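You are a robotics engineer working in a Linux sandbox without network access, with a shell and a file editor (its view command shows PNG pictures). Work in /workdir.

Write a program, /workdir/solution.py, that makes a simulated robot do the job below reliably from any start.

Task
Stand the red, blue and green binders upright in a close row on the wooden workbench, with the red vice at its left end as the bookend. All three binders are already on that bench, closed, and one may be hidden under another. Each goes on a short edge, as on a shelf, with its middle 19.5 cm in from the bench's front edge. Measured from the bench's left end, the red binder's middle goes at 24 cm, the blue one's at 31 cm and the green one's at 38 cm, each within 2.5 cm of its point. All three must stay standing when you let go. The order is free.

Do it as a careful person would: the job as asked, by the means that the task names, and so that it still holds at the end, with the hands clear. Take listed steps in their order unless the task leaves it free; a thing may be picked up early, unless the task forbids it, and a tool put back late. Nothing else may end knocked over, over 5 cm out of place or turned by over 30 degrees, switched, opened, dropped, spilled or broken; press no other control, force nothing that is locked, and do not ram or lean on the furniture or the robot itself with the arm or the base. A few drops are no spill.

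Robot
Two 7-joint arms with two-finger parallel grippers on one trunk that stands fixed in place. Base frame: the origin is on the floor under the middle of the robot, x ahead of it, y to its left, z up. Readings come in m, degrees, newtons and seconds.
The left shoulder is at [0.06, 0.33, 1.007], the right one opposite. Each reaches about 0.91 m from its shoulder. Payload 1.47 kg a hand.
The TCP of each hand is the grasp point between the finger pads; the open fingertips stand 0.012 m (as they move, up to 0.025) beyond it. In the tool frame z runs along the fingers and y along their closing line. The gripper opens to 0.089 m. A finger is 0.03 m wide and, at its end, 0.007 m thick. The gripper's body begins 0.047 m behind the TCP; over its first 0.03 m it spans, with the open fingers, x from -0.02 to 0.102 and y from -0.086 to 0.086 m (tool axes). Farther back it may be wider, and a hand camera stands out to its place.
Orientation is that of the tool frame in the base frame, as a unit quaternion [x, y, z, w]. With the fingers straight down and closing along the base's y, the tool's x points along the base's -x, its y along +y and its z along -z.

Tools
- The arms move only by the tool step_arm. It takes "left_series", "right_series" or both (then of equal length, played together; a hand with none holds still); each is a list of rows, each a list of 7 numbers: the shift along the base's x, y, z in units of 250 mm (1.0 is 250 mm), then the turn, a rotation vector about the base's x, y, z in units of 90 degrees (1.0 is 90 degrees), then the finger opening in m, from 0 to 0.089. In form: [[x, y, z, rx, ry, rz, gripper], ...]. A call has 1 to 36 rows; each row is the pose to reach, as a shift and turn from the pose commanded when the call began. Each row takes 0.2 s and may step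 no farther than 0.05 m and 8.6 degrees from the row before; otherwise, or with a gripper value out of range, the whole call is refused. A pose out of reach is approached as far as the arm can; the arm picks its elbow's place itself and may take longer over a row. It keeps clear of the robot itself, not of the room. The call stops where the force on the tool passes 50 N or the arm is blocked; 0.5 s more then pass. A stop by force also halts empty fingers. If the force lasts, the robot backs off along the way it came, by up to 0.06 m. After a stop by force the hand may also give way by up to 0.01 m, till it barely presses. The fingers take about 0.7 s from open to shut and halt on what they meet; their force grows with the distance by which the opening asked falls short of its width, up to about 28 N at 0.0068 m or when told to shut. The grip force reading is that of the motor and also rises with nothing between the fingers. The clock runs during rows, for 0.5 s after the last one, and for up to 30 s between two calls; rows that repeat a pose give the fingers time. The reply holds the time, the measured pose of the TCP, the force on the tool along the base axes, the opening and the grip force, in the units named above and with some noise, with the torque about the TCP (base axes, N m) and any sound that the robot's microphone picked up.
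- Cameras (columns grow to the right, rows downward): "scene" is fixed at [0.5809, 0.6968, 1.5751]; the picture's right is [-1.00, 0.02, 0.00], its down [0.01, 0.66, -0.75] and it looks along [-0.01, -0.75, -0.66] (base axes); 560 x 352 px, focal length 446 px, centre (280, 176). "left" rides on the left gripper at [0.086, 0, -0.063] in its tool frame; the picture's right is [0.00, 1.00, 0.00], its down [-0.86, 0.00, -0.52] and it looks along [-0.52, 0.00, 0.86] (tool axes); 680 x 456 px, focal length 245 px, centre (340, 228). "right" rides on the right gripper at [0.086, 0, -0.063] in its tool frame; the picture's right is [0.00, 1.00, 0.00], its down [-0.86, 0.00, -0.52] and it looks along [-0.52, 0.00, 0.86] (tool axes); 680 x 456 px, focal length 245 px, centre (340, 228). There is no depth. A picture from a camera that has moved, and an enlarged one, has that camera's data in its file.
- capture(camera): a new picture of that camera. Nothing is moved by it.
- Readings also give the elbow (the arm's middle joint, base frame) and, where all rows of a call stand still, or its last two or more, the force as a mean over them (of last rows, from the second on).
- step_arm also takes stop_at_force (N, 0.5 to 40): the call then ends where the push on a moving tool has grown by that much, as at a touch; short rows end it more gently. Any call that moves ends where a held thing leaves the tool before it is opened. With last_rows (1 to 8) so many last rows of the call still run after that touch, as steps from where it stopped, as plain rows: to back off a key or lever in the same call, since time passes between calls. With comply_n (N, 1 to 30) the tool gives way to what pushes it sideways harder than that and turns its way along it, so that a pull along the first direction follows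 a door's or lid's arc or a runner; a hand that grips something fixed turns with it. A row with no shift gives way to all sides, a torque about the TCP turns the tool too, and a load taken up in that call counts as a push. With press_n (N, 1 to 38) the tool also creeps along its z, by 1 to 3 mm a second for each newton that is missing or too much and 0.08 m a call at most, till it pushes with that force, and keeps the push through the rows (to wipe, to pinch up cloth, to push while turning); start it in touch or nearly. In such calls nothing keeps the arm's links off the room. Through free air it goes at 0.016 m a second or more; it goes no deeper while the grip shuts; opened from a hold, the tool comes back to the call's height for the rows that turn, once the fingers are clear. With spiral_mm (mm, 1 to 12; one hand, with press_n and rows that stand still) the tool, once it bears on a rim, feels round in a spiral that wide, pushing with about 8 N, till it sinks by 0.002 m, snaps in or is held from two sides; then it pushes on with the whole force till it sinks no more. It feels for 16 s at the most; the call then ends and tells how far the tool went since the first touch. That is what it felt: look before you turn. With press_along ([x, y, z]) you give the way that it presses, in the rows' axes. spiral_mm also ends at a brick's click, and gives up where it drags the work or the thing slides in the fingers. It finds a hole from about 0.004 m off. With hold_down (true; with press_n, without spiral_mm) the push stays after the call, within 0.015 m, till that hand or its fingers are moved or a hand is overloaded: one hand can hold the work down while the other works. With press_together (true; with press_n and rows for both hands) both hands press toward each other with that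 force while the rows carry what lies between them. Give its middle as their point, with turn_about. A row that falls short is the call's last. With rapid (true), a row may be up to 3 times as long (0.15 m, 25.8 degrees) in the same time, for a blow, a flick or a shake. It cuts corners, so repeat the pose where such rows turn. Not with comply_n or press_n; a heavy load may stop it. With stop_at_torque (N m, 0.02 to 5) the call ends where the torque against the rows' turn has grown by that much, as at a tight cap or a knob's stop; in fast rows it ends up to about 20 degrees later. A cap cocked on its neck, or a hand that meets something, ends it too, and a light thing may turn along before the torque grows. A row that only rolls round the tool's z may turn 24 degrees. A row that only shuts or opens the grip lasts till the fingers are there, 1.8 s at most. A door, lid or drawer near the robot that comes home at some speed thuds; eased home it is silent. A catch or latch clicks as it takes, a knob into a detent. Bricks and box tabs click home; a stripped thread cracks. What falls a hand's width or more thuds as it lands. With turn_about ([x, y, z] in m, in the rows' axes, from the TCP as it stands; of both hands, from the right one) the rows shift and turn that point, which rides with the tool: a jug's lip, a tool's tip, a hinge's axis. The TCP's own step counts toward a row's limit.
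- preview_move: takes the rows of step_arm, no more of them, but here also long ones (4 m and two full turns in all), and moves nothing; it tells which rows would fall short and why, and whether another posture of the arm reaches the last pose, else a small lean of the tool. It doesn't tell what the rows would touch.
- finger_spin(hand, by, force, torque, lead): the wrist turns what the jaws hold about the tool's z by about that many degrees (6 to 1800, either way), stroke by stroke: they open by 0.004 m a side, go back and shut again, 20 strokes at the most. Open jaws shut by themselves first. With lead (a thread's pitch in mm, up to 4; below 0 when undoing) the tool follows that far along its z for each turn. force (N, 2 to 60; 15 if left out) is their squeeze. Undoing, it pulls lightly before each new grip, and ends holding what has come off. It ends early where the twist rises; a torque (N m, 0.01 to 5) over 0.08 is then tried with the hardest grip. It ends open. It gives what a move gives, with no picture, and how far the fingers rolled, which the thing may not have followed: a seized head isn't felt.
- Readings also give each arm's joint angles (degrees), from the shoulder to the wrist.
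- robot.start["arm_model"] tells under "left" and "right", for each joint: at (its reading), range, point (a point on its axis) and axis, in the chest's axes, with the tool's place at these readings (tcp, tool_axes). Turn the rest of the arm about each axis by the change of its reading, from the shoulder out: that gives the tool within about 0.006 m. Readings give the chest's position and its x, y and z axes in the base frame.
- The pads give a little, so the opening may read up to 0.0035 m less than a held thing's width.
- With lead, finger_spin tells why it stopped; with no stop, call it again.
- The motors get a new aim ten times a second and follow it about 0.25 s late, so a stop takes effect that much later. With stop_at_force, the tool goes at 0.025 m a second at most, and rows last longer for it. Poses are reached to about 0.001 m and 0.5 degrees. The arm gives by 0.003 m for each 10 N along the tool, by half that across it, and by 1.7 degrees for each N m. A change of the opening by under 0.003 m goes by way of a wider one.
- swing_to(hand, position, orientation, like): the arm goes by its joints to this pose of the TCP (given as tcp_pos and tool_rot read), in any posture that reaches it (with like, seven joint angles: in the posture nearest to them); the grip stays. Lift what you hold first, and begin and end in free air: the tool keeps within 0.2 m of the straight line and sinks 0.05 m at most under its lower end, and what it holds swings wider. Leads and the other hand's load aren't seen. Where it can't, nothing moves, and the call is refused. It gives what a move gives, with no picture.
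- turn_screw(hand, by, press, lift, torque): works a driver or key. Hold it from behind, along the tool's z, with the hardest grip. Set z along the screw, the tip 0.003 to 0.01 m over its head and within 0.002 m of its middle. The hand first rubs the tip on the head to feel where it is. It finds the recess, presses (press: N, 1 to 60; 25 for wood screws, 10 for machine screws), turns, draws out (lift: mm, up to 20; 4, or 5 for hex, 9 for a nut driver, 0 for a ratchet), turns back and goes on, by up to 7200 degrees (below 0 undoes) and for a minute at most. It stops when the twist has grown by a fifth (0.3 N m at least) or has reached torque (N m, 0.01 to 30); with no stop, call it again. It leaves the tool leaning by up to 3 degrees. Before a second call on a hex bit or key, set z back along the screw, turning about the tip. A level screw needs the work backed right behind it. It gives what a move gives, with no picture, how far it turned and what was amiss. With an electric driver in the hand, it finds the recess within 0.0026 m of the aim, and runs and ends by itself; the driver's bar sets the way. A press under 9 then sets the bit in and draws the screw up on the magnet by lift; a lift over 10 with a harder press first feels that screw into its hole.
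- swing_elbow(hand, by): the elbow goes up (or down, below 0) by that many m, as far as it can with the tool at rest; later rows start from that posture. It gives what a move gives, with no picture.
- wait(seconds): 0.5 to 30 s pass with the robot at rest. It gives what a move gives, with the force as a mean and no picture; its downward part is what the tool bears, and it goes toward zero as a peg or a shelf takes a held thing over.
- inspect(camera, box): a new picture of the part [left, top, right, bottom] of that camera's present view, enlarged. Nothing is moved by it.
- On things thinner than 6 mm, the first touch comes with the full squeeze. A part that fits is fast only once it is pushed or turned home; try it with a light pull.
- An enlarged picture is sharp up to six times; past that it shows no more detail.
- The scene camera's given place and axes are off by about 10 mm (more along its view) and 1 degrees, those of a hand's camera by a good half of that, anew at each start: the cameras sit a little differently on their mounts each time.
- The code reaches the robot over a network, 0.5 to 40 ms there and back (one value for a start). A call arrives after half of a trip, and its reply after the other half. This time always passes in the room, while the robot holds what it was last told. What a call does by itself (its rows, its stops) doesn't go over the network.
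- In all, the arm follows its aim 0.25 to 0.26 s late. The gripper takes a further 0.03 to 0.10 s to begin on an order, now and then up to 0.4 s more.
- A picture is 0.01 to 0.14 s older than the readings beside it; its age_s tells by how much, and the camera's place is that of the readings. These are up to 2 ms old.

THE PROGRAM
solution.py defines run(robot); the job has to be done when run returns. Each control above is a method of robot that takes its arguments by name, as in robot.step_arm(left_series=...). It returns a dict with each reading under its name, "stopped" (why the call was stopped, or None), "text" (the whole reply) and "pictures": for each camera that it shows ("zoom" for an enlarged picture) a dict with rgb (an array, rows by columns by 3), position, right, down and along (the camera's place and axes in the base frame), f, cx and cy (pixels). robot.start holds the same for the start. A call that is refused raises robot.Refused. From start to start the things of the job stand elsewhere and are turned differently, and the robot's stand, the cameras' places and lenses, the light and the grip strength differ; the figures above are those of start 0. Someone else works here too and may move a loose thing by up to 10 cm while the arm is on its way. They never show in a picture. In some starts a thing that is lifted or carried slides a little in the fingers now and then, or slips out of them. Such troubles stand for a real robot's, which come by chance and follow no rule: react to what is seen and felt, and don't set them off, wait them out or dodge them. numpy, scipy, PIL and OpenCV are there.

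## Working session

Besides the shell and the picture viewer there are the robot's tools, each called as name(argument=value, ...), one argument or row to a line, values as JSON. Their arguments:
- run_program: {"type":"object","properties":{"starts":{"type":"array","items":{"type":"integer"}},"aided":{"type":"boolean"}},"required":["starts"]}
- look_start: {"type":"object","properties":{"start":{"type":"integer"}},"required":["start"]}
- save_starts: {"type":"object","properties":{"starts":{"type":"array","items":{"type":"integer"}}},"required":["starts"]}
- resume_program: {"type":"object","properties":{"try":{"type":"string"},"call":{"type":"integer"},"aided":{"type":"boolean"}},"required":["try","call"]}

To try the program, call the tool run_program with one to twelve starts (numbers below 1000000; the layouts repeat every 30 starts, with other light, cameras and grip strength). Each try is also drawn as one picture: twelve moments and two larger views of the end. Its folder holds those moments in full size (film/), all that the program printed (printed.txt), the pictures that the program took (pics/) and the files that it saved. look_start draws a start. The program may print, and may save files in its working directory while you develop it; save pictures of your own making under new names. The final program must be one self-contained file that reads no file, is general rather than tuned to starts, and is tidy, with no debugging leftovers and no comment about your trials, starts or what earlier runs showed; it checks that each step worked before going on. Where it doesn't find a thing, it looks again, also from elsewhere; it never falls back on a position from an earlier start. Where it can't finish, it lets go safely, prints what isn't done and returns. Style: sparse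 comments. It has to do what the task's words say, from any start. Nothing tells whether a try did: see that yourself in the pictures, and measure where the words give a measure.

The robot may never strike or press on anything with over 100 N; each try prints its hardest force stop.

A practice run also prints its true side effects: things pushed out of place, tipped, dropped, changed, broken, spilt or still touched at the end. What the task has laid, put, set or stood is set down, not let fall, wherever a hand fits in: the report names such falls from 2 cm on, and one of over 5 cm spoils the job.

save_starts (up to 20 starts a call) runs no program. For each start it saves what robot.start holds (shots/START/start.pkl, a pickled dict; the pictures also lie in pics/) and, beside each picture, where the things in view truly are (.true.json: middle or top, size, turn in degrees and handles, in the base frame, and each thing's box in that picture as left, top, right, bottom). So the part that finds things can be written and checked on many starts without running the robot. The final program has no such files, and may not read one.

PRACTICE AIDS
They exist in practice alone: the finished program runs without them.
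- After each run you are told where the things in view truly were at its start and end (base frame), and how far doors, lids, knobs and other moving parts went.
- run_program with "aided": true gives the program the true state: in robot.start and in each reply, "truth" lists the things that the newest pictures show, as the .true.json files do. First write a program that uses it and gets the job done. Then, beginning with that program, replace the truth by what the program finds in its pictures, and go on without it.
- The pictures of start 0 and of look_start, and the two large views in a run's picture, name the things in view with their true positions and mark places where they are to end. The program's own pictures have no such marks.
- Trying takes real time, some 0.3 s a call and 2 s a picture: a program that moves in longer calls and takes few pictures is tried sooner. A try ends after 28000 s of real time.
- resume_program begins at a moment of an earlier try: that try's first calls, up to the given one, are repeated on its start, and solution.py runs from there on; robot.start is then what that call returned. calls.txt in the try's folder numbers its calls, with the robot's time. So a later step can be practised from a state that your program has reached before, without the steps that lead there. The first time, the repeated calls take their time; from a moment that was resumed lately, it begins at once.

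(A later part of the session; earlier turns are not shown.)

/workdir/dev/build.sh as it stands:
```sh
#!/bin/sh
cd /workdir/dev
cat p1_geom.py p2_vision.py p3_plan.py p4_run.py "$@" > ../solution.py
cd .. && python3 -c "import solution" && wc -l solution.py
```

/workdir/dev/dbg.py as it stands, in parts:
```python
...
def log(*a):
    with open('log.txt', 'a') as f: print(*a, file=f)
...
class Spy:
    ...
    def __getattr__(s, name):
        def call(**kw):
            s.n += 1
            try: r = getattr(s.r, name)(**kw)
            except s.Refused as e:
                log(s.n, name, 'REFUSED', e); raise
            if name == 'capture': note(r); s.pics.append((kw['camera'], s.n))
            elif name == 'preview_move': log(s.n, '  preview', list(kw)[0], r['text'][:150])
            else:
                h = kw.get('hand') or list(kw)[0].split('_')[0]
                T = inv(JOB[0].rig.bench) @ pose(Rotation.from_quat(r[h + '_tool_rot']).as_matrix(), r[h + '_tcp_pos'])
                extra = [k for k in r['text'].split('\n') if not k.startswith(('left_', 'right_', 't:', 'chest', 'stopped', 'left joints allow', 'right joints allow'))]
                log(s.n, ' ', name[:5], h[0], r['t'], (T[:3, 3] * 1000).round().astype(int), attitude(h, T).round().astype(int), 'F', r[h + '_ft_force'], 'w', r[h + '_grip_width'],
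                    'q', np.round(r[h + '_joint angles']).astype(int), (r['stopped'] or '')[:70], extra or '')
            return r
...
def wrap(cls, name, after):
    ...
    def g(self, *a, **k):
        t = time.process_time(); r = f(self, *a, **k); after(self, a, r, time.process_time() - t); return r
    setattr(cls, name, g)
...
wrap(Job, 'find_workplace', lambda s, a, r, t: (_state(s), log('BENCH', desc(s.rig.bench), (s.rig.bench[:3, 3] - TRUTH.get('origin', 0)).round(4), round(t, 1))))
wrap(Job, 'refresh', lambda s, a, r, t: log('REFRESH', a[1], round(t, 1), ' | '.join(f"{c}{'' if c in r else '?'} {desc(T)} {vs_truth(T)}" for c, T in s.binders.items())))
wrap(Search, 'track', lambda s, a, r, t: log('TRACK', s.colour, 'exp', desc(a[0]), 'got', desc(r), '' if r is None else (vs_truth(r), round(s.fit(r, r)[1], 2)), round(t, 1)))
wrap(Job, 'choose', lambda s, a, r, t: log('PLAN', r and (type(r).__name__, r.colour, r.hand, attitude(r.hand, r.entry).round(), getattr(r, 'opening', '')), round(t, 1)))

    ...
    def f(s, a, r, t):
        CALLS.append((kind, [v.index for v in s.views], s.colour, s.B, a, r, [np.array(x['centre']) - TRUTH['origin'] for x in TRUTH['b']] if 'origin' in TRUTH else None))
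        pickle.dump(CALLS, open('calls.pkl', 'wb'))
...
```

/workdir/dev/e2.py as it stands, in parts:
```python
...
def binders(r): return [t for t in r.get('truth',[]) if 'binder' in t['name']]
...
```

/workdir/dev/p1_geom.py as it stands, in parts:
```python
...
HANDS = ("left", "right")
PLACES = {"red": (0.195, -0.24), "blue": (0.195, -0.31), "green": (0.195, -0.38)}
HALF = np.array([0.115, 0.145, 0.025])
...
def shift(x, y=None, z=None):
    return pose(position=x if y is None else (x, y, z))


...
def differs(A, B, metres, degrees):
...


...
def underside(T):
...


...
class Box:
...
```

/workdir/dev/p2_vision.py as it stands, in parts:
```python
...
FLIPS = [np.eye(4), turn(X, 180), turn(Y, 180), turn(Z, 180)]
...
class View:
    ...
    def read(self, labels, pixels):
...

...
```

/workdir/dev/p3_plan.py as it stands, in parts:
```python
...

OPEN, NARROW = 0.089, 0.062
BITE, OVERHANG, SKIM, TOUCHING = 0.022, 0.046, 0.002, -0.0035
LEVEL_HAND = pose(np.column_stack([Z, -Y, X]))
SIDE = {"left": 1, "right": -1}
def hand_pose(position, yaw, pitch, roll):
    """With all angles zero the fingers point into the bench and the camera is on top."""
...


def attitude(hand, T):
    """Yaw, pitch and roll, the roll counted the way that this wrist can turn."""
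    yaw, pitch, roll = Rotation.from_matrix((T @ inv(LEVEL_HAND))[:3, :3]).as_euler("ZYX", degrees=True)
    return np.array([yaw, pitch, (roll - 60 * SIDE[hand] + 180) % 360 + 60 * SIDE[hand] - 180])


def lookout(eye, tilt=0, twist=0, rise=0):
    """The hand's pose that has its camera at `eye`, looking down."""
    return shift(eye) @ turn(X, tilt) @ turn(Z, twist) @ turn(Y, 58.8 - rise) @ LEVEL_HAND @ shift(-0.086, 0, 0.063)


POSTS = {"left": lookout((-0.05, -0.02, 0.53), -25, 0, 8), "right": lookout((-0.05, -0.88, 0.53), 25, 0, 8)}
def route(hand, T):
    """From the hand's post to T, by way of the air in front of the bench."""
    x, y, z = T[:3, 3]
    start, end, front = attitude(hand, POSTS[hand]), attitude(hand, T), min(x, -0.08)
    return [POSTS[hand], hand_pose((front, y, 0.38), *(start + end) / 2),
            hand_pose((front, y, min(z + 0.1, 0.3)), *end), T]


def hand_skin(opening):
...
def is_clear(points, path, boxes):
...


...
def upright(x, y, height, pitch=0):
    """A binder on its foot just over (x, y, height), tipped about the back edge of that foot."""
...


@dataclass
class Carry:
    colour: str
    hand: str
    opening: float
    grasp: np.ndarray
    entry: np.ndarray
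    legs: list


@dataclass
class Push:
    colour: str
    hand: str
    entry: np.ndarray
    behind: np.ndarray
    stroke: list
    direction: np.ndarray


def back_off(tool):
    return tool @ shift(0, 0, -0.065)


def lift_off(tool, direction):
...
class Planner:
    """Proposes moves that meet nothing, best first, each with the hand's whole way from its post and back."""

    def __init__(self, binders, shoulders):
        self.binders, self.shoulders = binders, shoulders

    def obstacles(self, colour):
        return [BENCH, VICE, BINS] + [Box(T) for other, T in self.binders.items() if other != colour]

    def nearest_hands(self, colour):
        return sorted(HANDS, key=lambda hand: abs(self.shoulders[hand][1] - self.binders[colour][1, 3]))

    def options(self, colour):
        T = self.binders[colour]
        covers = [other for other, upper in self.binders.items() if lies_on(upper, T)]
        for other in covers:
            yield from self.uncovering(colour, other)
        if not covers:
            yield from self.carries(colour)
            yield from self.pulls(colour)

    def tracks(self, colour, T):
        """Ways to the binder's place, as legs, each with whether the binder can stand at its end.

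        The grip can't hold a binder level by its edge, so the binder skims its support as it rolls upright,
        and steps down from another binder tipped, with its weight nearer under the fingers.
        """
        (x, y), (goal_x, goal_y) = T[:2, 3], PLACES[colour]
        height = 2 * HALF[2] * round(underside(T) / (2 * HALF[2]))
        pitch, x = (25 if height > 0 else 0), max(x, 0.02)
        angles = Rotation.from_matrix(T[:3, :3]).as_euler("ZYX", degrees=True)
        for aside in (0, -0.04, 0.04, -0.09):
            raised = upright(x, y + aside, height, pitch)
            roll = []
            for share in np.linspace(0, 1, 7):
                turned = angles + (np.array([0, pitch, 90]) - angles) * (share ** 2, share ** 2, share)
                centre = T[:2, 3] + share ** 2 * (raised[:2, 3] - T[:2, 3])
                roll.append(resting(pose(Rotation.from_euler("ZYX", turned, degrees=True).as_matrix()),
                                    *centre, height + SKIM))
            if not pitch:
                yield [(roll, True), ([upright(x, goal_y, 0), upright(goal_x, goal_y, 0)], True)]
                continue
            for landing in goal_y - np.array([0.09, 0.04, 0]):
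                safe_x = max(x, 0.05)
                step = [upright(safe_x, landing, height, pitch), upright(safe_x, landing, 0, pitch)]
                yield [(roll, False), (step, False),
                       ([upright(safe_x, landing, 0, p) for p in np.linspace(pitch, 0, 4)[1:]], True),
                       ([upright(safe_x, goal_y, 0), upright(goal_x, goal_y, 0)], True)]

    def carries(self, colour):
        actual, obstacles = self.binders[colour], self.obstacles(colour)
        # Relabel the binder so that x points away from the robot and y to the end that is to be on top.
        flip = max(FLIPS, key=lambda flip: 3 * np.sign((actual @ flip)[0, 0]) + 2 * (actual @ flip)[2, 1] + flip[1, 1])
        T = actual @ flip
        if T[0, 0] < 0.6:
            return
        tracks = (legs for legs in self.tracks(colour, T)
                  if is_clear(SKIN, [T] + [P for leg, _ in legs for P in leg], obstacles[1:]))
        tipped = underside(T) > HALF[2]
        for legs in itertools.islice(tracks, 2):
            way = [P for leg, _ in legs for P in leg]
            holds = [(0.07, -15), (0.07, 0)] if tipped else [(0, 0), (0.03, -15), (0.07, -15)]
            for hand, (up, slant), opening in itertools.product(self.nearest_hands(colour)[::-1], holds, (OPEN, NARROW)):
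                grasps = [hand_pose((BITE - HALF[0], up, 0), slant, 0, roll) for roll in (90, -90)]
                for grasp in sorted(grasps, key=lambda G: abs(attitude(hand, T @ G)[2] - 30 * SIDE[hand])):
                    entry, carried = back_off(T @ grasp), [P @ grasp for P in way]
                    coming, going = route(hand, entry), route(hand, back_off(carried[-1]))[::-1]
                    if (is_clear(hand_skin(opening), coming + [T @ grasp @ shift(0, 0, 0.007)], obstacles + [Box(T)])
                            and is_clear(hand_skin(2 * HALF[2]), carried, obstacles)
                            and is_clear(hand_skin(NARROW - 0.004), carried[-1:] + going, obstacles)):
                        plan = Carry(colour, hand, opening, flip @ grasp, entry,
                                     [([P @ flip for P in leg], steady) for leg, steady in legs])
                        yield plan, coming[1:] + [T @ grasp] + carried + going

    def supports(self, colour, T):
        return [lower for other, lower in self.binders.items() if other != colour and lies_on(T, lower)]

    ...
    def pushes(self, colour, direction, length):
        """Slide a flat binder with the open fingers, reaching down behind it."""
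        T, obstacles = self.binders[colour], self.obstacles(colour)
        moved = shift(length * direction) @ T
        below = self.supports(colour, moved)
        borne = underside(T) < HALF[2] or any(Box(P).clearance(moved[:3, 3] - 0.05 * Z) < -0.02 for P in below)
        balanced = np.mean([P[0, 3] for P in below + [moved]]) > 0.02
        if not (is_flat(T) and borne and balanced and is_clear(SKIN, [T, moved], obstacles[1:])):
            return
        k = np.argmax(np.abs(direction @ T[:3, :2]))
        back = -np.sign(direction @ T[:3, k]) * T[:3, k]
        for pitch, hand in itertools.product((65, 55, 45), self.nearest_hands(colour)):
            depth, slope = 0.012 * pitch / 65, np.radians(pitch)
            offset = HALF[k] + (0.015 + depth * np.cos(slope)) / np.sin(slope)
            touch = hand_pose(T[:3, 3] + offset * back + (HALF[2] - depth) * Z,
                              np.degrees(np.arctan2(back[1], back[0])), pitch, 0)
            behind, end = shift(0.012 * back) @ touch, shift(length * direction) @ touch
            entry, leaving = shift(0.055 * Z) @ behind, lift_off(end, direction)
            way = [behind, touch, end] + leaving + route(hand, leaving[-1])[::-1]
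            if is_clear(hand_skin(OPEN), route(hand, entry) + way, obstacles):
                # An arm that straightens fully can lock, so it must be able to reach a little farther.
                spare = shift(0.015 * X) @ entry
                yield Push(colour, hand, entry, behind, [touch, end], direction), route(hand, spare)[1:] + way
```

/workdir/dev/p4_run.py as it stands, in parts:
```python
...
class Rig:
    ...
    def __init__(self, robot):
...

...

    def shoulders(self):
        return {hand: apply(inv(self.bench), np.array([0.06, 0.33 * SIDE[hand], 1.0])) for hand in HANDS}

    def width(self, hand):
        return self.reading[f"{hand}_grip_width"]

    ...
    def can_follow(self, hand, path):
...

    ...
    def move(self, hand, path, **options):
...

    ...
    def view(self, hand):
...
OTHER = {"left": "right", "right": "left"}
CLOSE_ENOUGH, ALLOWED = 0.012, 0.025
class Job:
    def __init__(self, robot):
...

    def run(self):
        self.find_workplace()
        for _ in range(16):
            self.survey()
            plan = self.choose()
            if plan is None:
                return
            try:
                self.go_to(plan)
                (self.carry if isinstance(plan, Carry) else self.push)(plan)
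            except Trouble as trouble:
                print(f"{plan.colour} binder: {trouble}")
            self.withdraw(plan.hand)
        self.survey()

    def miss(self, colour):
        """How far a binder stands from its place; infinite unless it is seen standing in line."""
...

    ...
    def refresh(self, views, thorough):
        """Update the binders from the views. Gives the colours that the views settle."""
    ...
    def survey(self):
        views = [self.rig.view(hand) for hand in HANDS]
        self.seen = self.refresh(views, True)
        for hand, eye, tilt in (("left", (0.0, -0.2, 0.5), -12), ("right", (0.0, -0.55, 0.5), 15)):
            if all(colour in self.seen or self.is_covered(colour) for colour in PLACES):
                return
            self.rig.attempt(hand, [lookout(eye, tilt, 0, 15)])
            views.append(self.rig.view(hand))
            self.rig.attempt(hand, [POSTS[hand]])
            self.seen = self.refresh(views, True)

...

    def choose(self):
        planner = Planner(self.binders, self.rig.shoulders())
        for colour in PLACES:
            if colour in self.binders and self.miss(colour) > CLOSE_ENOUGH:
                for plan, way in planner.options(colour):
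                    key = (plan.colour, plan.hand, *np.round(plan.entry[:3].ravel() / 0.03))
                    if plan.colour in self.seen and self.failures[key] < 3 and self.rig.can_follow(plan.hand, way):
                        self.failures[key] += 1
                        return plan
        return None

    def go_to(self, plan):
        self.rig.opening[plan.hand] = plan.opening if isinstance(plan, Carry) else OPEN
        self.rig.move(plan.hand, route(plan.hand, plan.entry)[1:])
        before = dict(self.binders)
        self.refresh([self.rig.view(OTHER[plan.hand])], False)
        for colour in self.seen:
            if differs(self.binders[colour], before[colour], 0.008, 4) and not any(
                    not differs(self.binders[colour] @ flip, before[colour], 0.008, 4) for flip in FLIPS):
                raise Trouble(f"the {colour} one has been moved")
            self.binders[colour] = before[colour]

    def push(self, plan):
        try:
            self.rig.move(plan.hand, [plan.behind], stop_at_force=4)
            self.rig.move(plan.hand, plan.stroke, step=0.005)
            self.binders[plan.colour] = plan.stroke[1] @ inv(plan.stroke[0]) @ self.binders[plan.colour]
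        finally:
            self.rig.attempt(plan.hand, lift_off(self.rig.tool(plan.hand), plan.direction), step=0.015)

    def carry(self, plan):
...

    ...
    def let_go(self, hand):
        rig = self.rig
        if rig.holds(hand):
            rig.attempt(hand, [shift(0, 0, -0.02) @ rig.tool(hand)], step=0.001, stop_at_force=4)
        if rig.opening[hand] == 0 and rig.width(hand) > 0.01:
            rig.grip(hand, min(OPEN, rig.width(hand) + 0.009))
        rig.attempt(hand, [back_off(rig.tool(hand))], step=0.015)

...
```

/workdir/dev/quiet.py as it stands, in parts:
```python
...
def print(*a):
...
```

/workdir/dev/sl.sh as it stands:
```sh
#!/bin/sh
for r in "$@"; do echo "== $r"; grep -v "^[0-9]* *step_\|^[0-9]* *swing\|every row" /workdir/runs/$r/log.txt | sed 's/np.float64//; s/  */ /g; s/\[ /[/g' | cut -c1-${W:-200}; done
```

```bash
cd /workdir && for s in 22 2 3 5 0; do echo == $s; cat runs/013_start$s/log.txt; done
```

```text
== 22
Q [[5, -41, -12, 108, 16, 75, 3], [10, -38, -27, 101, 14, 79, -6]]
red right -90 ok           ok           ok           ok          
red left -90 4-17:B       ok           3-3:j6       2-6:j47     
blue right -90 ok           ok           ok          
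blue left 90 10-22:j7     10-22:j7     10-22:j7    
blue left -90 2-8:B        2-12:B       11-12:stretc
green right -90 3-3:B        ok           ok           ok          
green left 90 10-12:B      10-17:B      10-17:B      10-17:B     
green left -90 2-6:j57      2-8:B        ok           2-12:j157   
== 2
Q [[10, -38, -27, 101, 14, 80, -6], [4, -41, -11, 108, 17, 75, 3]]
red right -90 ok           ok           2-4:the ar   2-5:the ar  
red left -90 2-6:j47      2-6:j47      ok           2-6:B       
blue right -90 ok           ok           ok          
blue left 90 10-22:B      10-22:B      10-18:j7    
blue left -90 4-17:B       4-22:B       10-12:stretc
green right -90 ok           ok           ok           ok          
green left 90 10-16:j27    10-12:B      10-12:B      10-12:B     
green left -90 2-11:B       2-6:j57      ok           8-8:B       
== 3
Q [[14, -33, -23, 101, 14, 73, 0], [12, -32, -22, 100, 15, 73, -1]]
red right -90 ok           ok           ok           ok          
red left -90 ok           ok           ok           ok          
blue right -90 ok           ok           ok          
blue left 90 10-22:j7     10-22:j7     10-17:j7    
blue left -90 2-12:j17     3-12:j57     11-11:stretc
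green right -90 ok           ok           ok           ok          
green left 90 ok           10-17:j7     10-17:j7     10-17:j7    
green left -90 2-8:B        2-11:j57     ok           ok          
== 5
Q [[28, -28, -26, 98, 7, 66, 9], [21, -22, -36, 90, 18, 74, -7]]
red right -90 ok           ok           ok           ok          
red left -90 ok           ok           ok           ok          
blue right -90 ok           ok           ok          
blue left 90 10-17:j7     10-17:j7     10-14:j7    
blue left -90 2-7:B        3-12:j57     11-12:stretc
green right -90 ok           ok           ok           ok          
green left 90 10-17:stretc 10-15:j7     10-12:j7     10-15:j7    
green left -90 2-6:j57      3-3:B        ok           ok          
== 0
Q [[21, -22, -36, 90, 17, 74, -7], [28, -28, -26, 98, 8, 66, 9]]
red right -90 ok           ok           2-16:stretc  13-13:stretc
red left -90 17-17:j6     17-17:j6     17-17:j6     ok          
blue right -90 ok           ok           12-12:stretc
blue left 90 10-21:j7     10-16:j7     10-12:j7    
blue left -90 3-11:j57     ok           11-11:stretc
green right -90 ok           ok           ok           ok          
green left 90 ok           ok           10-12:j7     ok          
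green left -90 2-6:j157     ok           ok           ok          
```

```bash
cd /workdir && python3 - <<'E'
s=open('dev/p3_plan.py').read()
a=s.index("def attitude"); b=s.index("def lookout")
s=s[:a]+'''def attitude(T):
    return Rotation.from_matrix((T @ inv(LEVEL_HAND))[:3, :3]).as_euler("ZYX", degrees=True)


'''+s[b:]
s=s.replace("attitude(hand, POSTS[hand]), attitude(hand, T)","attitude(POSTS[hand]), attitude(T)")
s=s.replace('''    def __init__(self, binders, shoulders):
        self.binders, self.shoulders = binders, shoulders
''','''    def __init__(self, binders, robot_y):
        self.binders, self.robot_y = binders, robot_y
''')
a=s.index("    def nearest_hands"); b=s.index("    def options")
s=s[:a]+s[b:]
s=s.replace('''            if not pitch:
                yield [(roll, True), ([upright(x, goal_y, 0), upright(goal_x, goal_y, 0)], True)]
                continue
            for landing in goal_y - np.array([0.09, 0.04, 0]):
                safe_x = max(x, 0.05)
                step = [upright(safe_x, landing, height, pitch), upright(safe_x, landing, 0, pitch)]
                yield [(roll, False), (step, False),
                       ([upright(safe_x, landing, 0, p) for p in np.linspace(pitch, 0, 4)[1:]], True),
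                       ([upright(safe_x, goal_y, 0), upright(goal_x, goal_y, 0)], True)]
''','''            slide = [([upright(lane, goal_y, 0)], True), ([upright(goal_x, goal_y, 0)], True)]
            if not pitch:
                yield [(roll, True)] + slide
                continue
            for landing in goal_y - np.array([0.09, 0.04, 0]):
                step = [upright(lane, landing, height, pitch), upright(lane, landing, 0, pitch)]
                straighten = [upright(lane, landing, 0, share * pitch) for share in (0.5, 0)]
                yield [(roll, False), (step, False), (straighten, True)] + slide
''')
s=s.replace('''        pitch, x = (25 if height > 0 else 0), max(x, 0.02)
''','''        pitch, lane = (25 if height > 0 else 0), max(x, 0.05)
''')
s=s.replace("raised = upright(x, y + aside, height, pitch)","raised = upright(x if pitch else lane, y + aside, height, pitch)")
a=s.index("        tipped = underside(T)"); b=s.index("    def supports")
s=s[:a]+'''        # How far toward the top, and how slanted. The hand on the side of the foot has the easier roll.
        holds = [(0.07, 0), (0.07, -15)] if underside(T) > HALF[2] else [(0, 0), (0, -15), (0.03, -30), (0.07, -15)]
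        hands = sorted(HANDS, key=lambda hand: SIDE[hand] * (T[1, 1] + T[1, 3] - self.robot_y))
        for legs in itertools.islice(tracks, 2):
            for hand, (up, slant) in itertools.product(hands, holds):
                grasp = hand_pose((BITE - HALF[0], up, 0), slant, 0, -90)
                entry, carried = back_off(T @ grasp), [P @ grasp for leg, _ in legs for P in leg]
                coming, going = route(hand, entry) + [T @ grasp], route(hand, back_off(carried[-1]))[::-1]
                deepest = coming + [T @ grasp @ shift(0, 0, 0.007)]
                opening = next((o for o in (OPEN, NARROW) if is_clear(hand_skin(o), deepest, obstacles + [Box(T)])), 0)
                if (opening and is_clear(hand_skin(2 * HALF[2]), carried, obstacles)
                        and is_clear(hand_skin(2 * HALF[2] + RELEASE), carried[-1:] + going, obstacles)):
                    yield Carry(colour, hand, (up, slant), opening, entry, coming[1:] + carried + going, flip @ grasp,
                                [([P @ flip for P in leg], steady) for leg, steady in legs])

'''+s[b:]
s=s.replace("OPEN, NARROW = 0.089, 0.062","OPEN, NARROW, RELEASE = 0.089, 0.062, 0.009")
a=s.index("@dataclass"); b=s.index("def back_off")
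s=s[:a]+'''@dataclass
class Plan:
    colour: str
    hand: str
    manner: tuple
    opening: float
    entry: np.ndarray
    whole_way: list


@dataclass
class Carry(Plan):
    grasp: np.ndarray
    legs: list


@dataclass
class Push(Plan):
    behind: np.ndarray
    stroke: list
    direction: np.ndarray


'''+s[b:]
s=s.replace("tool @ shift(0, 0, -0.065)","tool @ shift(0, 0, -0.06)")
s=s.replace('''    """Proposes moves that meet nothing, best first, each with the hand's whole way from its post and back."""''','''    """Proposes moves in which neither hand nor binder meets anything, the best first."""''')
s=s.replace('''        for pitch, hand in itertools.product((65, 55, 45), self.nearest_hands(colour)):''','''        hands = sorted(HANDS, key=lambda hand: SIDE[hand] * (self.robot_y - T[1, 3]))
        for pitch, hand in itertools.product((65, 55, 45), hands):''')
s=s.replace('''                yield Push(colour, hand, entry, behind, [touch, end], direction), route(hand, spare)[1:] + way''','''                yield Push(colour, hand, (pitch,), OPEN, entry, route(hand, spare)[1:] + way, behind, [touch, end],
                           direction)''')
open('dev/p3_plan.py','w').write(s)

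s=open('dev/p4_run.py').read()
a=s.index("    def shoulders"); b=s.index("    def width")
s=s[:a]+s[b:]
a=s.index("    def choose"); b=s.index("    def push(self")
s=s[:a]+'''    def choose(self):
        planner = Planner(self.binders, inv(self.rig.bench)[1, 3])
        for colour in PLACES:
            if colour in self.binders and self.miss(colour) > CLOSE_ENOUGH:
                for plan in planner.options(colour):
                    if (plan.colour in self.seen and self.failures[plan.colour, plan.hand, plan.manner] < 2
                            and self.rig.can_follow(plan.hand, plan.whole_way)):
                        return plan
        return None

    def carry_out(self, plan):
        self.rig.opening[plan.hand] = plan.opening
        self.rig.move(plan.hand, route(plan.hand, plan.entry)[1:])
        before = dict(self.binders)
        self.refresh([self.rig.view(OTHER[plan.hand])], thorough=False)
        for colour in self.seen:
            if all(differs(self.binders[colour] @ flip, before[colour], 0.008, 4) for flip in FLIPS):
                print(f"The {colour} binder has been moved; planning again.")
                return
        self.binders = before
        if isinstance(plan, Carry):
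            self.carry(plan)
        else:
            self.push(plan)

'''+s[b:]
s=s.replace('''                self.go_to(plan)
                (self.carry if isinstance(plan, Carry) else self.push)(plan)
            except Trouble as trouble:
                print(f"{plan.colour} binder: {trouble}")
''','''                self.carry_out(plan)
            except Trouble as trouble:
                print(f"Trouble with the {plan.colour} binder: {trouble}")
                self.failures[plan.colour, plan.hand, plan.manner] += 1
''')
s=s.replace("rig.width(hand) + 0.009","rig.width(hand) + RELEASE")
s=s.replace("self.refresh(views, True)","self.refresh(views, thorough=True)")
open('dev/p4_run.py','w').write(s)
s=open('dev/dbg.py').read()
s=s.replace("attitude(h, T)","attitude(T)").replace("attitude(r.hand, r.entry).round(), getattr(r, 'opening', '')","r.manner, r.opening").replace("log('REFRESH', a[1],","log('REFRESH', len(a[0]),")
s=s.replace("f(self, *a, **k); after","f(self, *a, **k); after")
open('dev/dbg.py','w').write(s)
E
dev/build.sh dbg.py
```

```text
1080 solution.py
```

run_program(
  starts=[2,5],
  aided=true,
)

```text
start 2: the program ran to its end; ended at 189 s after 93 calls; force stops 0; side effects: none; picture: runs/014_start2/film.png
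truly, at the start (base frame, m): report binder middle [0.55, 0.18, 0.925], turned 26.0 degrees; fitting bench top top [0.805, -0.25, 0.9], turned -90.0 degrees; report binder middle [0.54, -0.105, 0.975], turned 50.0 degrees; report binder middle [0.55, -0.115, 0.925], turned 20.0 degrees; vice screw bar middle [0.4, 0.41, 0.946], turned to -0.0 degrees (shut 0.0, open 200.0); vice jaw middle [0.475, 0.41, 0.97], slid to -0.0 (shut 0.0, open 0.08)
truly, at the end (base frame, m): report binder middle [0.674, 0.259, 1.045], turned 90.0 degrees; fitting bench top top [0.805, -0.25, 0.9], turned -90.0 degrees; report binder middle [0.674, 0.19, 1.045], turned 89.0 degrees; report binder middle [0.675, 0.119, 1.045], turned 90.0 degrees; vice jaw middle [0.475, 0.41, 0.97], slid to -0.0 (shut 0.0, open 0.08); vice screw bar middle [0.4, 0.41, 0.946], turned to -0.0 degrees (shut 0.0, open 200.0)
truly, parts that move: vice screw bar turns from 0 (shut) to 200 (open) degrees: -0 at the start, -0 to -0 on the way, -0 at the end; vice jaw slides from 0 (shut) to 80 (open) mm: -0 at the start, -0 to -0 on the way, -0 at the end
All three binders stand in their places.

start 5: the program ran to its end; ended at 203 s after 96 calls; force stops 0; side effects: none; picture: runs/014_start5/film.png
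truly, at the start (base frame, m): report binder middle [0.65, 0.08, 0.925], turned 26.0 degrees; fitting bench top top [0.905, -0.35, 0.9], turned -90.0 degrees; report binder middle [0.64, -0.205, 0.975], turned 50.0 degrees; report binder middle [0.65, -0.215, 0.925], turned 20.0 degrees; vice screw bar middle [0.5, 0.31, 0.946], turned to -0.0 degrees (shut 0.0, open 200.0); vice jaw middle [0.574, 0.31, 0.97], slid to -0.0 (shut 0.0, open 0.08)
truly, at the end (base frame, m): report binder middle [0.774, 0.159, 1.045], turned 89.0 degrees; fitting bench top top [0.905, -0.35, 0.9], turned -90.0 degrees; report binder middle [0.774, 0.09, 1.045], turned 89.0 degrees; report binder middle [0.772, 0.019, 1.045], turned 90.0 degrees; vice jaw middle [0.574, 0.31, 0.97], slid to -0.0 (shut 0.0, open 0.08); vice screw bar middle [0.5, 0.31, 0.946], turned to -0.0 degrees (shut 0.0, open 200.0)
truly, parts that move: vice screw bar turns from 0 (shut) to 200 (open) degrees: -0 at the start, -0 to -0 on the way, -0 at the end; vice jaw slides from 0 (shut) to 80 (open) mm: -0 at the start, -0 to -0 on the way, -0 at the end
All three binders stand in their places.
```

```bash
cd /workdir && sed 's/np.float64//; s/  */ /g; s/\[ /[/g' runs/014_start2/log.txt | cut -c1-175 | sed -n '9,200p' | grep -v "every row"
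```

```text
BENCH [479 499 900] [0 0 0] [-0.001 -0.001 0. ] 11.4
REFRESH 2 3.8 red [70 -319 25] [0 0 0] err [0 1 0] | blue [60 -606 75] [0 0 0] err [0 -1 0] | green? [60 -606 25] [0 0 0] err [-10 9 0]
PLAN ('Push', 'blue', 'right', (65,), 0.089) 0.6
20 step_ r 44.6 [212 -606 142] [0 65 0] F [0.1, 0.0, 0.1] w 0.0888 q [12 21 12 86 -18 52 31] 
REFRESH 1 0.2 red [70 -319 25] [0 0 0] err [0 1 0] | blue [60 -605 75] [0 0 0] err [0 0 0] | green? [60 -606 25] [0 0 0] err [-10 9 0]
22 step_ r 47.7 [208 -605 89] [0 65 0] F [0.6, 1.1, 0.5] w 0.0888 q [12 22 11 93 -20 44 34] 
23 step_ r 51.1 [152 -608 92] [0 64 0] F [4.1, -1.0, 4.9] w 0.0888 q [12 11 12 108 -20 39 36] 
24 step_ r 53.0 [162 -606 164] [0 65 0] F [0.1, 0.9, -0.1] w 0.0888 q [12 11 13 96 -16 51 32] 
25 step_ r 55.4 [-79 -606 263] [0 65 0] F [0.4, -0.2, 0.4] w 0.0888 q [18 -30 17 120 -6 68 36] 
26 step_ r 58.5 [-76 -836 438] [27 45 36] F [-0.4, 1.0, -0.4] w 0.0888 q [21 -44 -18 108 4 73 13] 
27 swing r 59.7 [-77 -836 437] [27 45 36] F [0.8, 0.1, 0.0] w 0.0888 q [-1 -41 -9 107 20 76 0] 
REFRESH 2 0.5 red [70 -320 25] [0 0 0] err [0 0 0] | blue [16 -606 75] [0 0 0] err [1 -1 0] | green [70 -616 25] [0 0 0] err [0 -1 0]
PLAN ('Carry', 'red', 'right', (0, 0), 0.089) 0.1
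31 step_ r 68.5 [-82 -320 26] [0 0 -90] F [-0.4, 0.6, -0.2] w 0.0888 q [54 38 29 110 -109 97 52] 
REFRESH 1 0.3 red [70 -320 25] [0 0 0] err [0 0 0] | blue [16 -605 75] [0 0 0] err [1 0 0] | green [70 -614 25] [0 0 0] err [0 1 0]
33 step_ r 71.9 [-22 -319 25] [0 0 -90] F [0.2, 0.9, 0.2] w 0.0888 q [51 40 26 106 -114 91 50] 
34 step_ r 73.4 [-22 -319 25] [0 0 -90] F [0.7, -0.2, 3.9] w 0.0501 q [51 40 26 106 -114 91 50] 
TRACK red exp [71 -320 25] [0 0 0] got [70 -319 25] [0 0 0] ('err [0 1 0]', (0.94)) 0.1
36 step_ r 79.5 [-24 -320 145] [0 0 0] F [-0.1, -1.6, -5.5] w 0.0501 q [42 27 36 107 -112 88 128] 
TRACK red exp [69 -320 145] [0 0 90] got [68 -320 146] [0 0 90] ('err [0 2 1]', (0.93)) 0.1
38 step_ r 82.0 [-23 -239 146] [0 0 0] F [-0.7, -0.6, -6.8] w 0.0501 q [50 41 34 88 -115 90 121] 
TRACK red exp [70 -239 146] [0 0 90] got [69 -239 146] [0 1 90] ('err [0 1 0]', (0.9)) 0.1
40 step_ r 85.6 [101 -240 148] [0 0 0] F [0.0, -0.1, -7.4] w 0.0501 q [46 50 29 71 -120 78 115] 
TRACK red exp [194 -240 148] [0 0 90] got [194 -240 146] [0 1 90] ('err [1 1 -1]', (0.63)) 0.1
42 step_ r 87.9 [101 -240 144] [0 -1 0] F [-0.2, -1.0, -3.2] w 0.0501 q [46 50 28 71 -121 78 117] stopped in row 8 (right hand): the force on the tool changed by as muc 
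43 step_ r 90.0 [102 -240 143] [0 0 0] F [0.5, -0.6, 0.8] w 0.059 q [46 50 29 71 -120 78 116] 
44 step_ r 91.5 [42 -239 143] [0 0 0] F [0.0, 0.6, 0.6] w 0.059 q [48 45 30 80 -117 84 119] 
45 step_ r 93.3 [-80 -240 244] [0 0 0] F [-0.4, 0.1, 0.8] w 0.059 q [55 32 35 86 -108 93 112] 
46 step_ r 99.3 [-75 -837 436] [27 44 36] F [-0.4, 0.3, 0.5] w 0.0891 q [40 -50 -24 108 -11 73 25] 
47 swing r 100.8 [-77 -836 436] [27 45 36] F [0.0, -0.2, -0.3] w 0.0891 q [-1 -41 -10 108 20 76 1] 
REFRESH 2 0.6 red [194 -240 145] [0 0 90] err [0 1 0] | blue [15 -606 75] [0 0 0] err [0 0 0] | green [70 -616 25] [0 0 0] err [0 -1 0]
PLAN ('Carry', 'blue', 'right', (0.07, 0), 0.089) 0.1
51 step_ r 107.6 [-138 -538 73] [0 0 -90] F [0.9, -0.6, 0.3] w 0.0891 q [-5 -89 95 165 -5 11 10] 
REFRESH 1 0.2 red [195 -241 145] [0 0 90] err [1 0 0] | blue [15 -606 75] [0 0 0] err [0 0 0] | green [70 -614 25] [0 0 0] err [0 1 0]
53 step_ r 111.0 [-77 -536 75] [0 0 -90] F [-0.3, 0.9, -0.4] w 0.0891 q [-22 -92 94 161 -5 -4 10] 
54 step_ r 112.5 [-78 -537 75] [0 0 -90] F [5.4, 0.2, 1.6] w 0.0499 q [-22 -92 94 161 -5 -4 10] 
TRACK blue exp [16 -606 75] [0 0 0] got [15 -606 75] [0 0 0] ('err [0 0 0]', (0.86)) 0.1
56 step_ r 118.6 [31 -606 337] [-1 25 0] F [0.4, -0.1, -7.3] w 0.0499 q [-29 -46 48 130 16 22 18] 
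TRACK blue exp [86 -607 234] [-1 25 90] got [86 -607 237] [-1 25 90] ('err [1 1 2]', (0.94)) 0.1
58 step_ r 123.3 [67 -401 286] [0 25 0] F [-0.3, 0.5, -7.7] w 0.0499 q [-59 -50 83 101 16 29 39] 
TRACK blue exp [121 -400 183] [0 25 90] got [121 -400 185] [0 25 90] ('err [0 2 2]', (0.9)) 0.1
60 step_ r 127.6 [-43 -399 216] [0 0 0] F [-0.2, -0.6, -7.3] w 0.0499 q [-33 -50 82 124 -67 30 122] 
TRACK blue exp [50 -400 145] [0 0 90] got [49 -400 148] [0 0 90] ('err [0 1 2]', (0.9)) 0.1
62 step_ r 130.3 [-43 -310 218] [0 0 0] F [-0.3, -0.1, -7.6] w 0.0499 q [-47 -49 97 105 -60 38 116] 
TRACK blue exp [50 -309 148] [0 0 90] got [49 -309 149] [0 0 90] ('err [0 2 1]', (0.87)) 0.1
64 step_ r 133.6 [103 -310 216] [0 0 0] F [-0.9, 0.0, -7.1] w 0.0499 q [-75 -54 104 89 -61 26 116] 
TRACK blue exp [197 -310 147] [0 0 90] got [195 -310 148] [0 0 90] ('err [0 2 1]', (0.54)) 0.1
66 step_ r 135.6 [102 -310 214] [0 -1 0] F [0.5, 1.1, -5.3] w 0.0499 q [-75 -55 104 89 -61 26 117] stopped in row 7 (right hand): the force on the tool changed by as muc 
67 step_ r 136.9 [102 -310 214] [0 0 0] F [0.3, -0.8, -1.2] w 0.0587 q [-75 -54 104 89 -61 26 116] 
68 step_ r 138.6 [41 -311 215] [0 0 0] F [0.3, -0.1, 0.2] w 0.0587 q [-63 -52 100 98 -61 30 117] 
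69 step_ r 140.3 [-80 -311 297] [0 0 0] F [0.4, 0.0, -1.0] w 0.0587 q [-39 -41 93 102 -59 46 106] 
70 step_ r 145.8 [-77 -837 438] [27 44 37] F [-0.2, 0.3, 0.2] w 0.089 q [33 -48 -22 108 -5 73 21] 
71 swing r 147.2 [-76 -836 437] [27 45 36] F [-0.1, -0.4, 0.2] w 0.089 q [-1 -41 -9 107 20 76 0] 
REFRESH 2 0.4 red [195 -240 145] [0 0 90] err [1 1 0] | blue [194 -310 145] [0 0 90] err [0 1 0] | green [70 -615 25] [0 0 0] err [0 0 0]
PLAN ('Carry', 'green', 'right', (0, 0), 0.089) 0.1
75 step_ r 154.6 [-83 -615 24] [0 0 -90] F [-0.9, -1.1, 0.4] w 0.089 q [18 -4 48 165 -113 81 76] 
REFRESH 1 0.2 red [195 -240 145] [0 0 90] err [1 1 0] | blue [194 -311 145] [0 0 90] err [0 0 0] | green [71 -615 25] [0 0 0] err [1 0 0]
77 step_ r 158.0 [-24 -617 26] [0 0 -90] F [0.1, 0.4, 0.8] w 0.089 q [12 2 41 160 -126 80 74] 
78 step_ r 160.2 [-24 -616 26] [0 0 -90] F [0.1, -1.0, 0.1] w 0.0502 q [12 2 41 160 -126 79 74] 
TRACK green exp [69 -617 25] [0 0 0] got [71 -614 25] [0 0 0] ('err [1 0 0]', (0.93)) 0.1
80 step_ r 167.0 [-23 -615 147] [0 0 0] F [-0.1, -0.6, -7.0] w 0.0502 q [20 -26 27 158 -119 53 149] 
TRACK green exp [70 -616 147] [0 0 90] got [72 -616 152] [0 0 90] ('err [1 1 2]', (0.93)) 0.1
82 step_ r 171.4 [-22 -381 146] [0 0 0] F [-0.4, 0.2, -6.0] w 0.0502 q [31 17 42 121 -111 84 133] 
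TRACK green exp [71 -380 146] [0 0 90] got [72 -380 149] [0 1 90] ('err [0 2 1]', (0.89)) 0.1
84 step_ r 174.3 [103 -381 147] [0 0 0] F [0.8, -0.4, -7.6] w 0.0502 q [26 27 35 107 -122 74 130] 
TRACK green exp [196 -380 147] [0 0 90] got [197 -380 150] [0 1 90] ('err [0 2 2]', (0.62)) 0.1
86 step_ r 176.5 [103 -380 144] [0 -1 0] F [1.2, 0.1, -4.8] w 0.0502 q [26 28 34 107 -123 75 130] stopped in row 7 (right hand): the force on the tool changed by as muc 
87 step_ r 178.6 [103 -379 143] [0 0 0] F [0.1, -0.2, -0.4] w 0.0587 q [26 28 35 107 -122 74 130] 
88 step_ r 180.3 [42 -380 145] [0 0 0] F [-0.1, 1.0, 1.0] w 0.0587 q [29 22 37 114 -117 79 132] 
89 step_ r 182.1 [-80 -380 244] [0 0 0] F [0.8, 0.0, 2.6] w 0.0587 q [32 3 45 120 -98 80 122] 
90 step_ r 187.2 [-77 -836 438] [27 44 37] F [-0.8, -0.9, 0.1] w 0.0889 q [50 -53 -25 107 -19 76 32] 
91 swing r 188.9 [-77 -836 436] [27 45 36] F [0.8, -0.5, -0.7] w 0.0889 q [-1 -41 -9 108 20 76 0] 
REFRESH 2 0.4 red [195 -240 145] [0 0 90] err [1 1 0] | blue [195 -309 145] [-1 0 90] err [1 1 0] | green [195 -380 145] [0 0 90] err [0 1 0]
PLAN None 0.0
```

```bash
cd /workdir; ls dev runs | head -80; cat dev/build.sh; cat dev/p1_geom.py
```

```text
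dev:
bias.py
bias2.py
bias3.py
bias4.py
build.sh
col.py
dbg.py
e1.py
e2.py
e3.py
k1.py
k2.py
kin.py
lib0.py
ov.py
p1_geom.py
p2_old.py
p2_vision.py
p3_plan.py
p4_run.py
quiet.py
reach.py
replay.py
sl.sh
t1.py
t2.py
t3.py
tp.py
tv.py
util.py

runs:
002_start1
004_start0
005_start22
006_start0
006_start1
006_start2
006_start22
006_start3
006_start4
006_start5
006_start6
007_start10
007_start12
007_start13
007_start14
007_start15
007_start16
007_start17
007_start18
007_start19
007_start7
007_start8
007_start9
008_start0
008_start19
008_start2
008_start22
008_start3
008_start5
009_start107
009_start118
009_start41
009_start52
009_start63
009_start74
009_start85
009_start96
010_start0
011_start0
011_start22
012_start0
012_start22
013_start0
013_start2
013_start22
013_start3
013_start5
#!/bin/sh
cd /workdir/dev
cat p1_geom.py p2_vision.py p3_plan.py p4_run.py "$@" > ../solution.py
cd .. && python3 -c "import solution" && wc -l solution.py
"""Stand the red, blue and green binders in a row beside the vice.

Poses are 4x4 matrices in the bench frame: its origin is the front left corner of the bench top,
x points into the bench, y to the left and z up. A binder's x runs from its open edge to its spine,
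its y from foot to head, and its z through the covers.
"""
import itertools
from collections import Counter
from dataclasses import dataclass

import cv2
import numpy as np
from numpy.linalg import inv, norm
from scipy.ndimage import map_coordinates
from scipy.optimize import least_squares
from scipy.spatial.transform import Rotation

X, Y, Z = np.eye(3)
HANDS = ("left", "right")
PLACES = {"red": (0.195, -0.24), "blue": (0.195, -0.31), "green": (0.195, -0.38)}
HALF = np.array([0.115, 0.145, 0.025])
BENCH_HEIGHT, BENCH_DEPTH, BENCH_LENGTH = 0.9, 0.65, 1.5


# ---------------------------------------------------------------- geometry

def pose(rotation=np.eye(3), position=(0, 0, 0)):
    T = np.eye(4)
    T[:3, :3], T[:3, 3] = rotation, position
    return T


def shift(x, y=None, z=None):
    return pose(position=x if y is None else (x, y, z))


def turn(axis, degrees):
    return pose(Rotation.from_rotvec(np.radians(degrees) * np.asarray(axis)).as_matrix())


def nudge(six):
    return pose(Rotation.from_rotvec(six[3:]).as_matrix(), six[:3])


def nudged(T, six):
    """T shifted, and turned about its own origin, along the frame's axes."""
    return pose(nudge(six)[:3, :3] @ T[:3, :3], T[:3, 3] + six[:3])


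def apply(T, points):
    return points @ T[:3, :3].T + T[:3, 3]


def rotvec(A, B):
    return Rotation.from_matrix(B[:3, :3] @ A[:3, :3].T).as_rotvec()


def distance(A, B):
    return norm(A[:3, 3] - B[:3, 3])


def angle(A, B):
    return np.degrees(norm(rotvec(A, B)))


def blend(A, B, share):
    rotation = Rotation.from_rotvec(share * rotvec(A, B)).as_matrix() @ A[:3, :3]
    return pose(rotation, A[:3, 3] + share * (B[:3, 3] - A[:3, 3]))


def densify(path, step, degrees):
    out = [path[0]]
    for A, B in zip(path, path[1:]):
        n = max(1, int(np.ceil(max(distance(A, B) / step, angle(A, B) / degrees))))
        out += [blend(A, B, k / n) for k in range(1, n + 1)]
    return out


def differs(A, B, metres, degrees):
    return distance(A, B) > metres or angle(A, B) > degrees


def grid(*ticks):
    return np.array(list(itertools.product(*ticks)), float)


def extent(T):
    """Half the size of a binder along the frame's axes."""
    return np.abs(T[..., :3, :3]) @ HALF


def underside(T):
    return T[2, 3] - extent(T)[2]


def resting(T, x, y, height):
    """The binder turned like T, over (x, y), with its lowest point at this height."""
    return pose(T[:3, :3], (x, y, height + extent(T)[2]))


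def lean(T, axis):
    """Degrees between one of a binder's axes and the vertical."""
    return np.degrees(np.arccos(min(1.0, abs(T[2, axis]))))


def levelled(T):
    """T turned the least that makes one of its axes vertical."""
    k = np.argmax(np.abs(T[2, :3]))
    axis = np.cross(T[:3, k] * np.sign(T[2, k]), Z)
    return pose(turn(axis / max(norm(axis), 1e-12), lean(T, k))[:3, :3] @ T[:3, :3], T[:3, 3])


def is_level(T):
    return angle(T, levelled(T)) < 3


class Box:
    def __init__(self, T, half=HALF):
        self.T, self.inverse, self.half = T, inv(T), np.asarray(half)

    @classmethod
    def between(cls, low, high):
        low, high = np.array(low), np.array(high)
        return cls(shift((low + high) / 2), (high - low) / 2)

    def corners(self):
        return apply(self.T, grid(*[(-1, 1)] * 3) * self.half)

    def clearance(self, points):
        out = np.abs(apply(self.inverse, points)) - self.half
        return norm(np.maximum(out, 0), axis=-1) + np.minimum(out.max(axis=-1), 0)

    def hides(self, eye, points):
        start = apply(self.inverse, eye)
        ray = apply(self.inverse, points) - start
        ray[np.abs(ray) < 1e-9] = 1e-9
        a, b = (-self.half - start) / ray, (self.half - start) / ray
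        enter, leave = np.minimum(a, b).max(axis=-1), np.maximum(a, b).min(axis=-1)
        return (enter < leave) & (enter < 0.99) & (leave > 0)


BENCH = Box.between((0, -BENCH_LENGTH, -0.3), (BENCH_DEPTH, 0, 0))
VICE = Box.between((-0.09, -0.168, 0), (0.125, -0.01, 0.125))
BINS = Box.between((0.38, -0.55, 0), (BENCH_DEPTH, 0, 0.16))

SKIN = grid(*[np.linspace(-h, h, 1 + round(h / 0.0125)) for h in HALF])
SKIN = SKIN[np.isclose(np.abs(SKIN), HALF).any(axis=1)]


def gap(points, poses, boxes):
    """The least distance from the points, carried through the poses, to any box."""
    cloud = np.concatenate([apply(T, points) for T in poses])
    return min((box.clearance(cloud).min() for box in boxes), default=np.inf)
```

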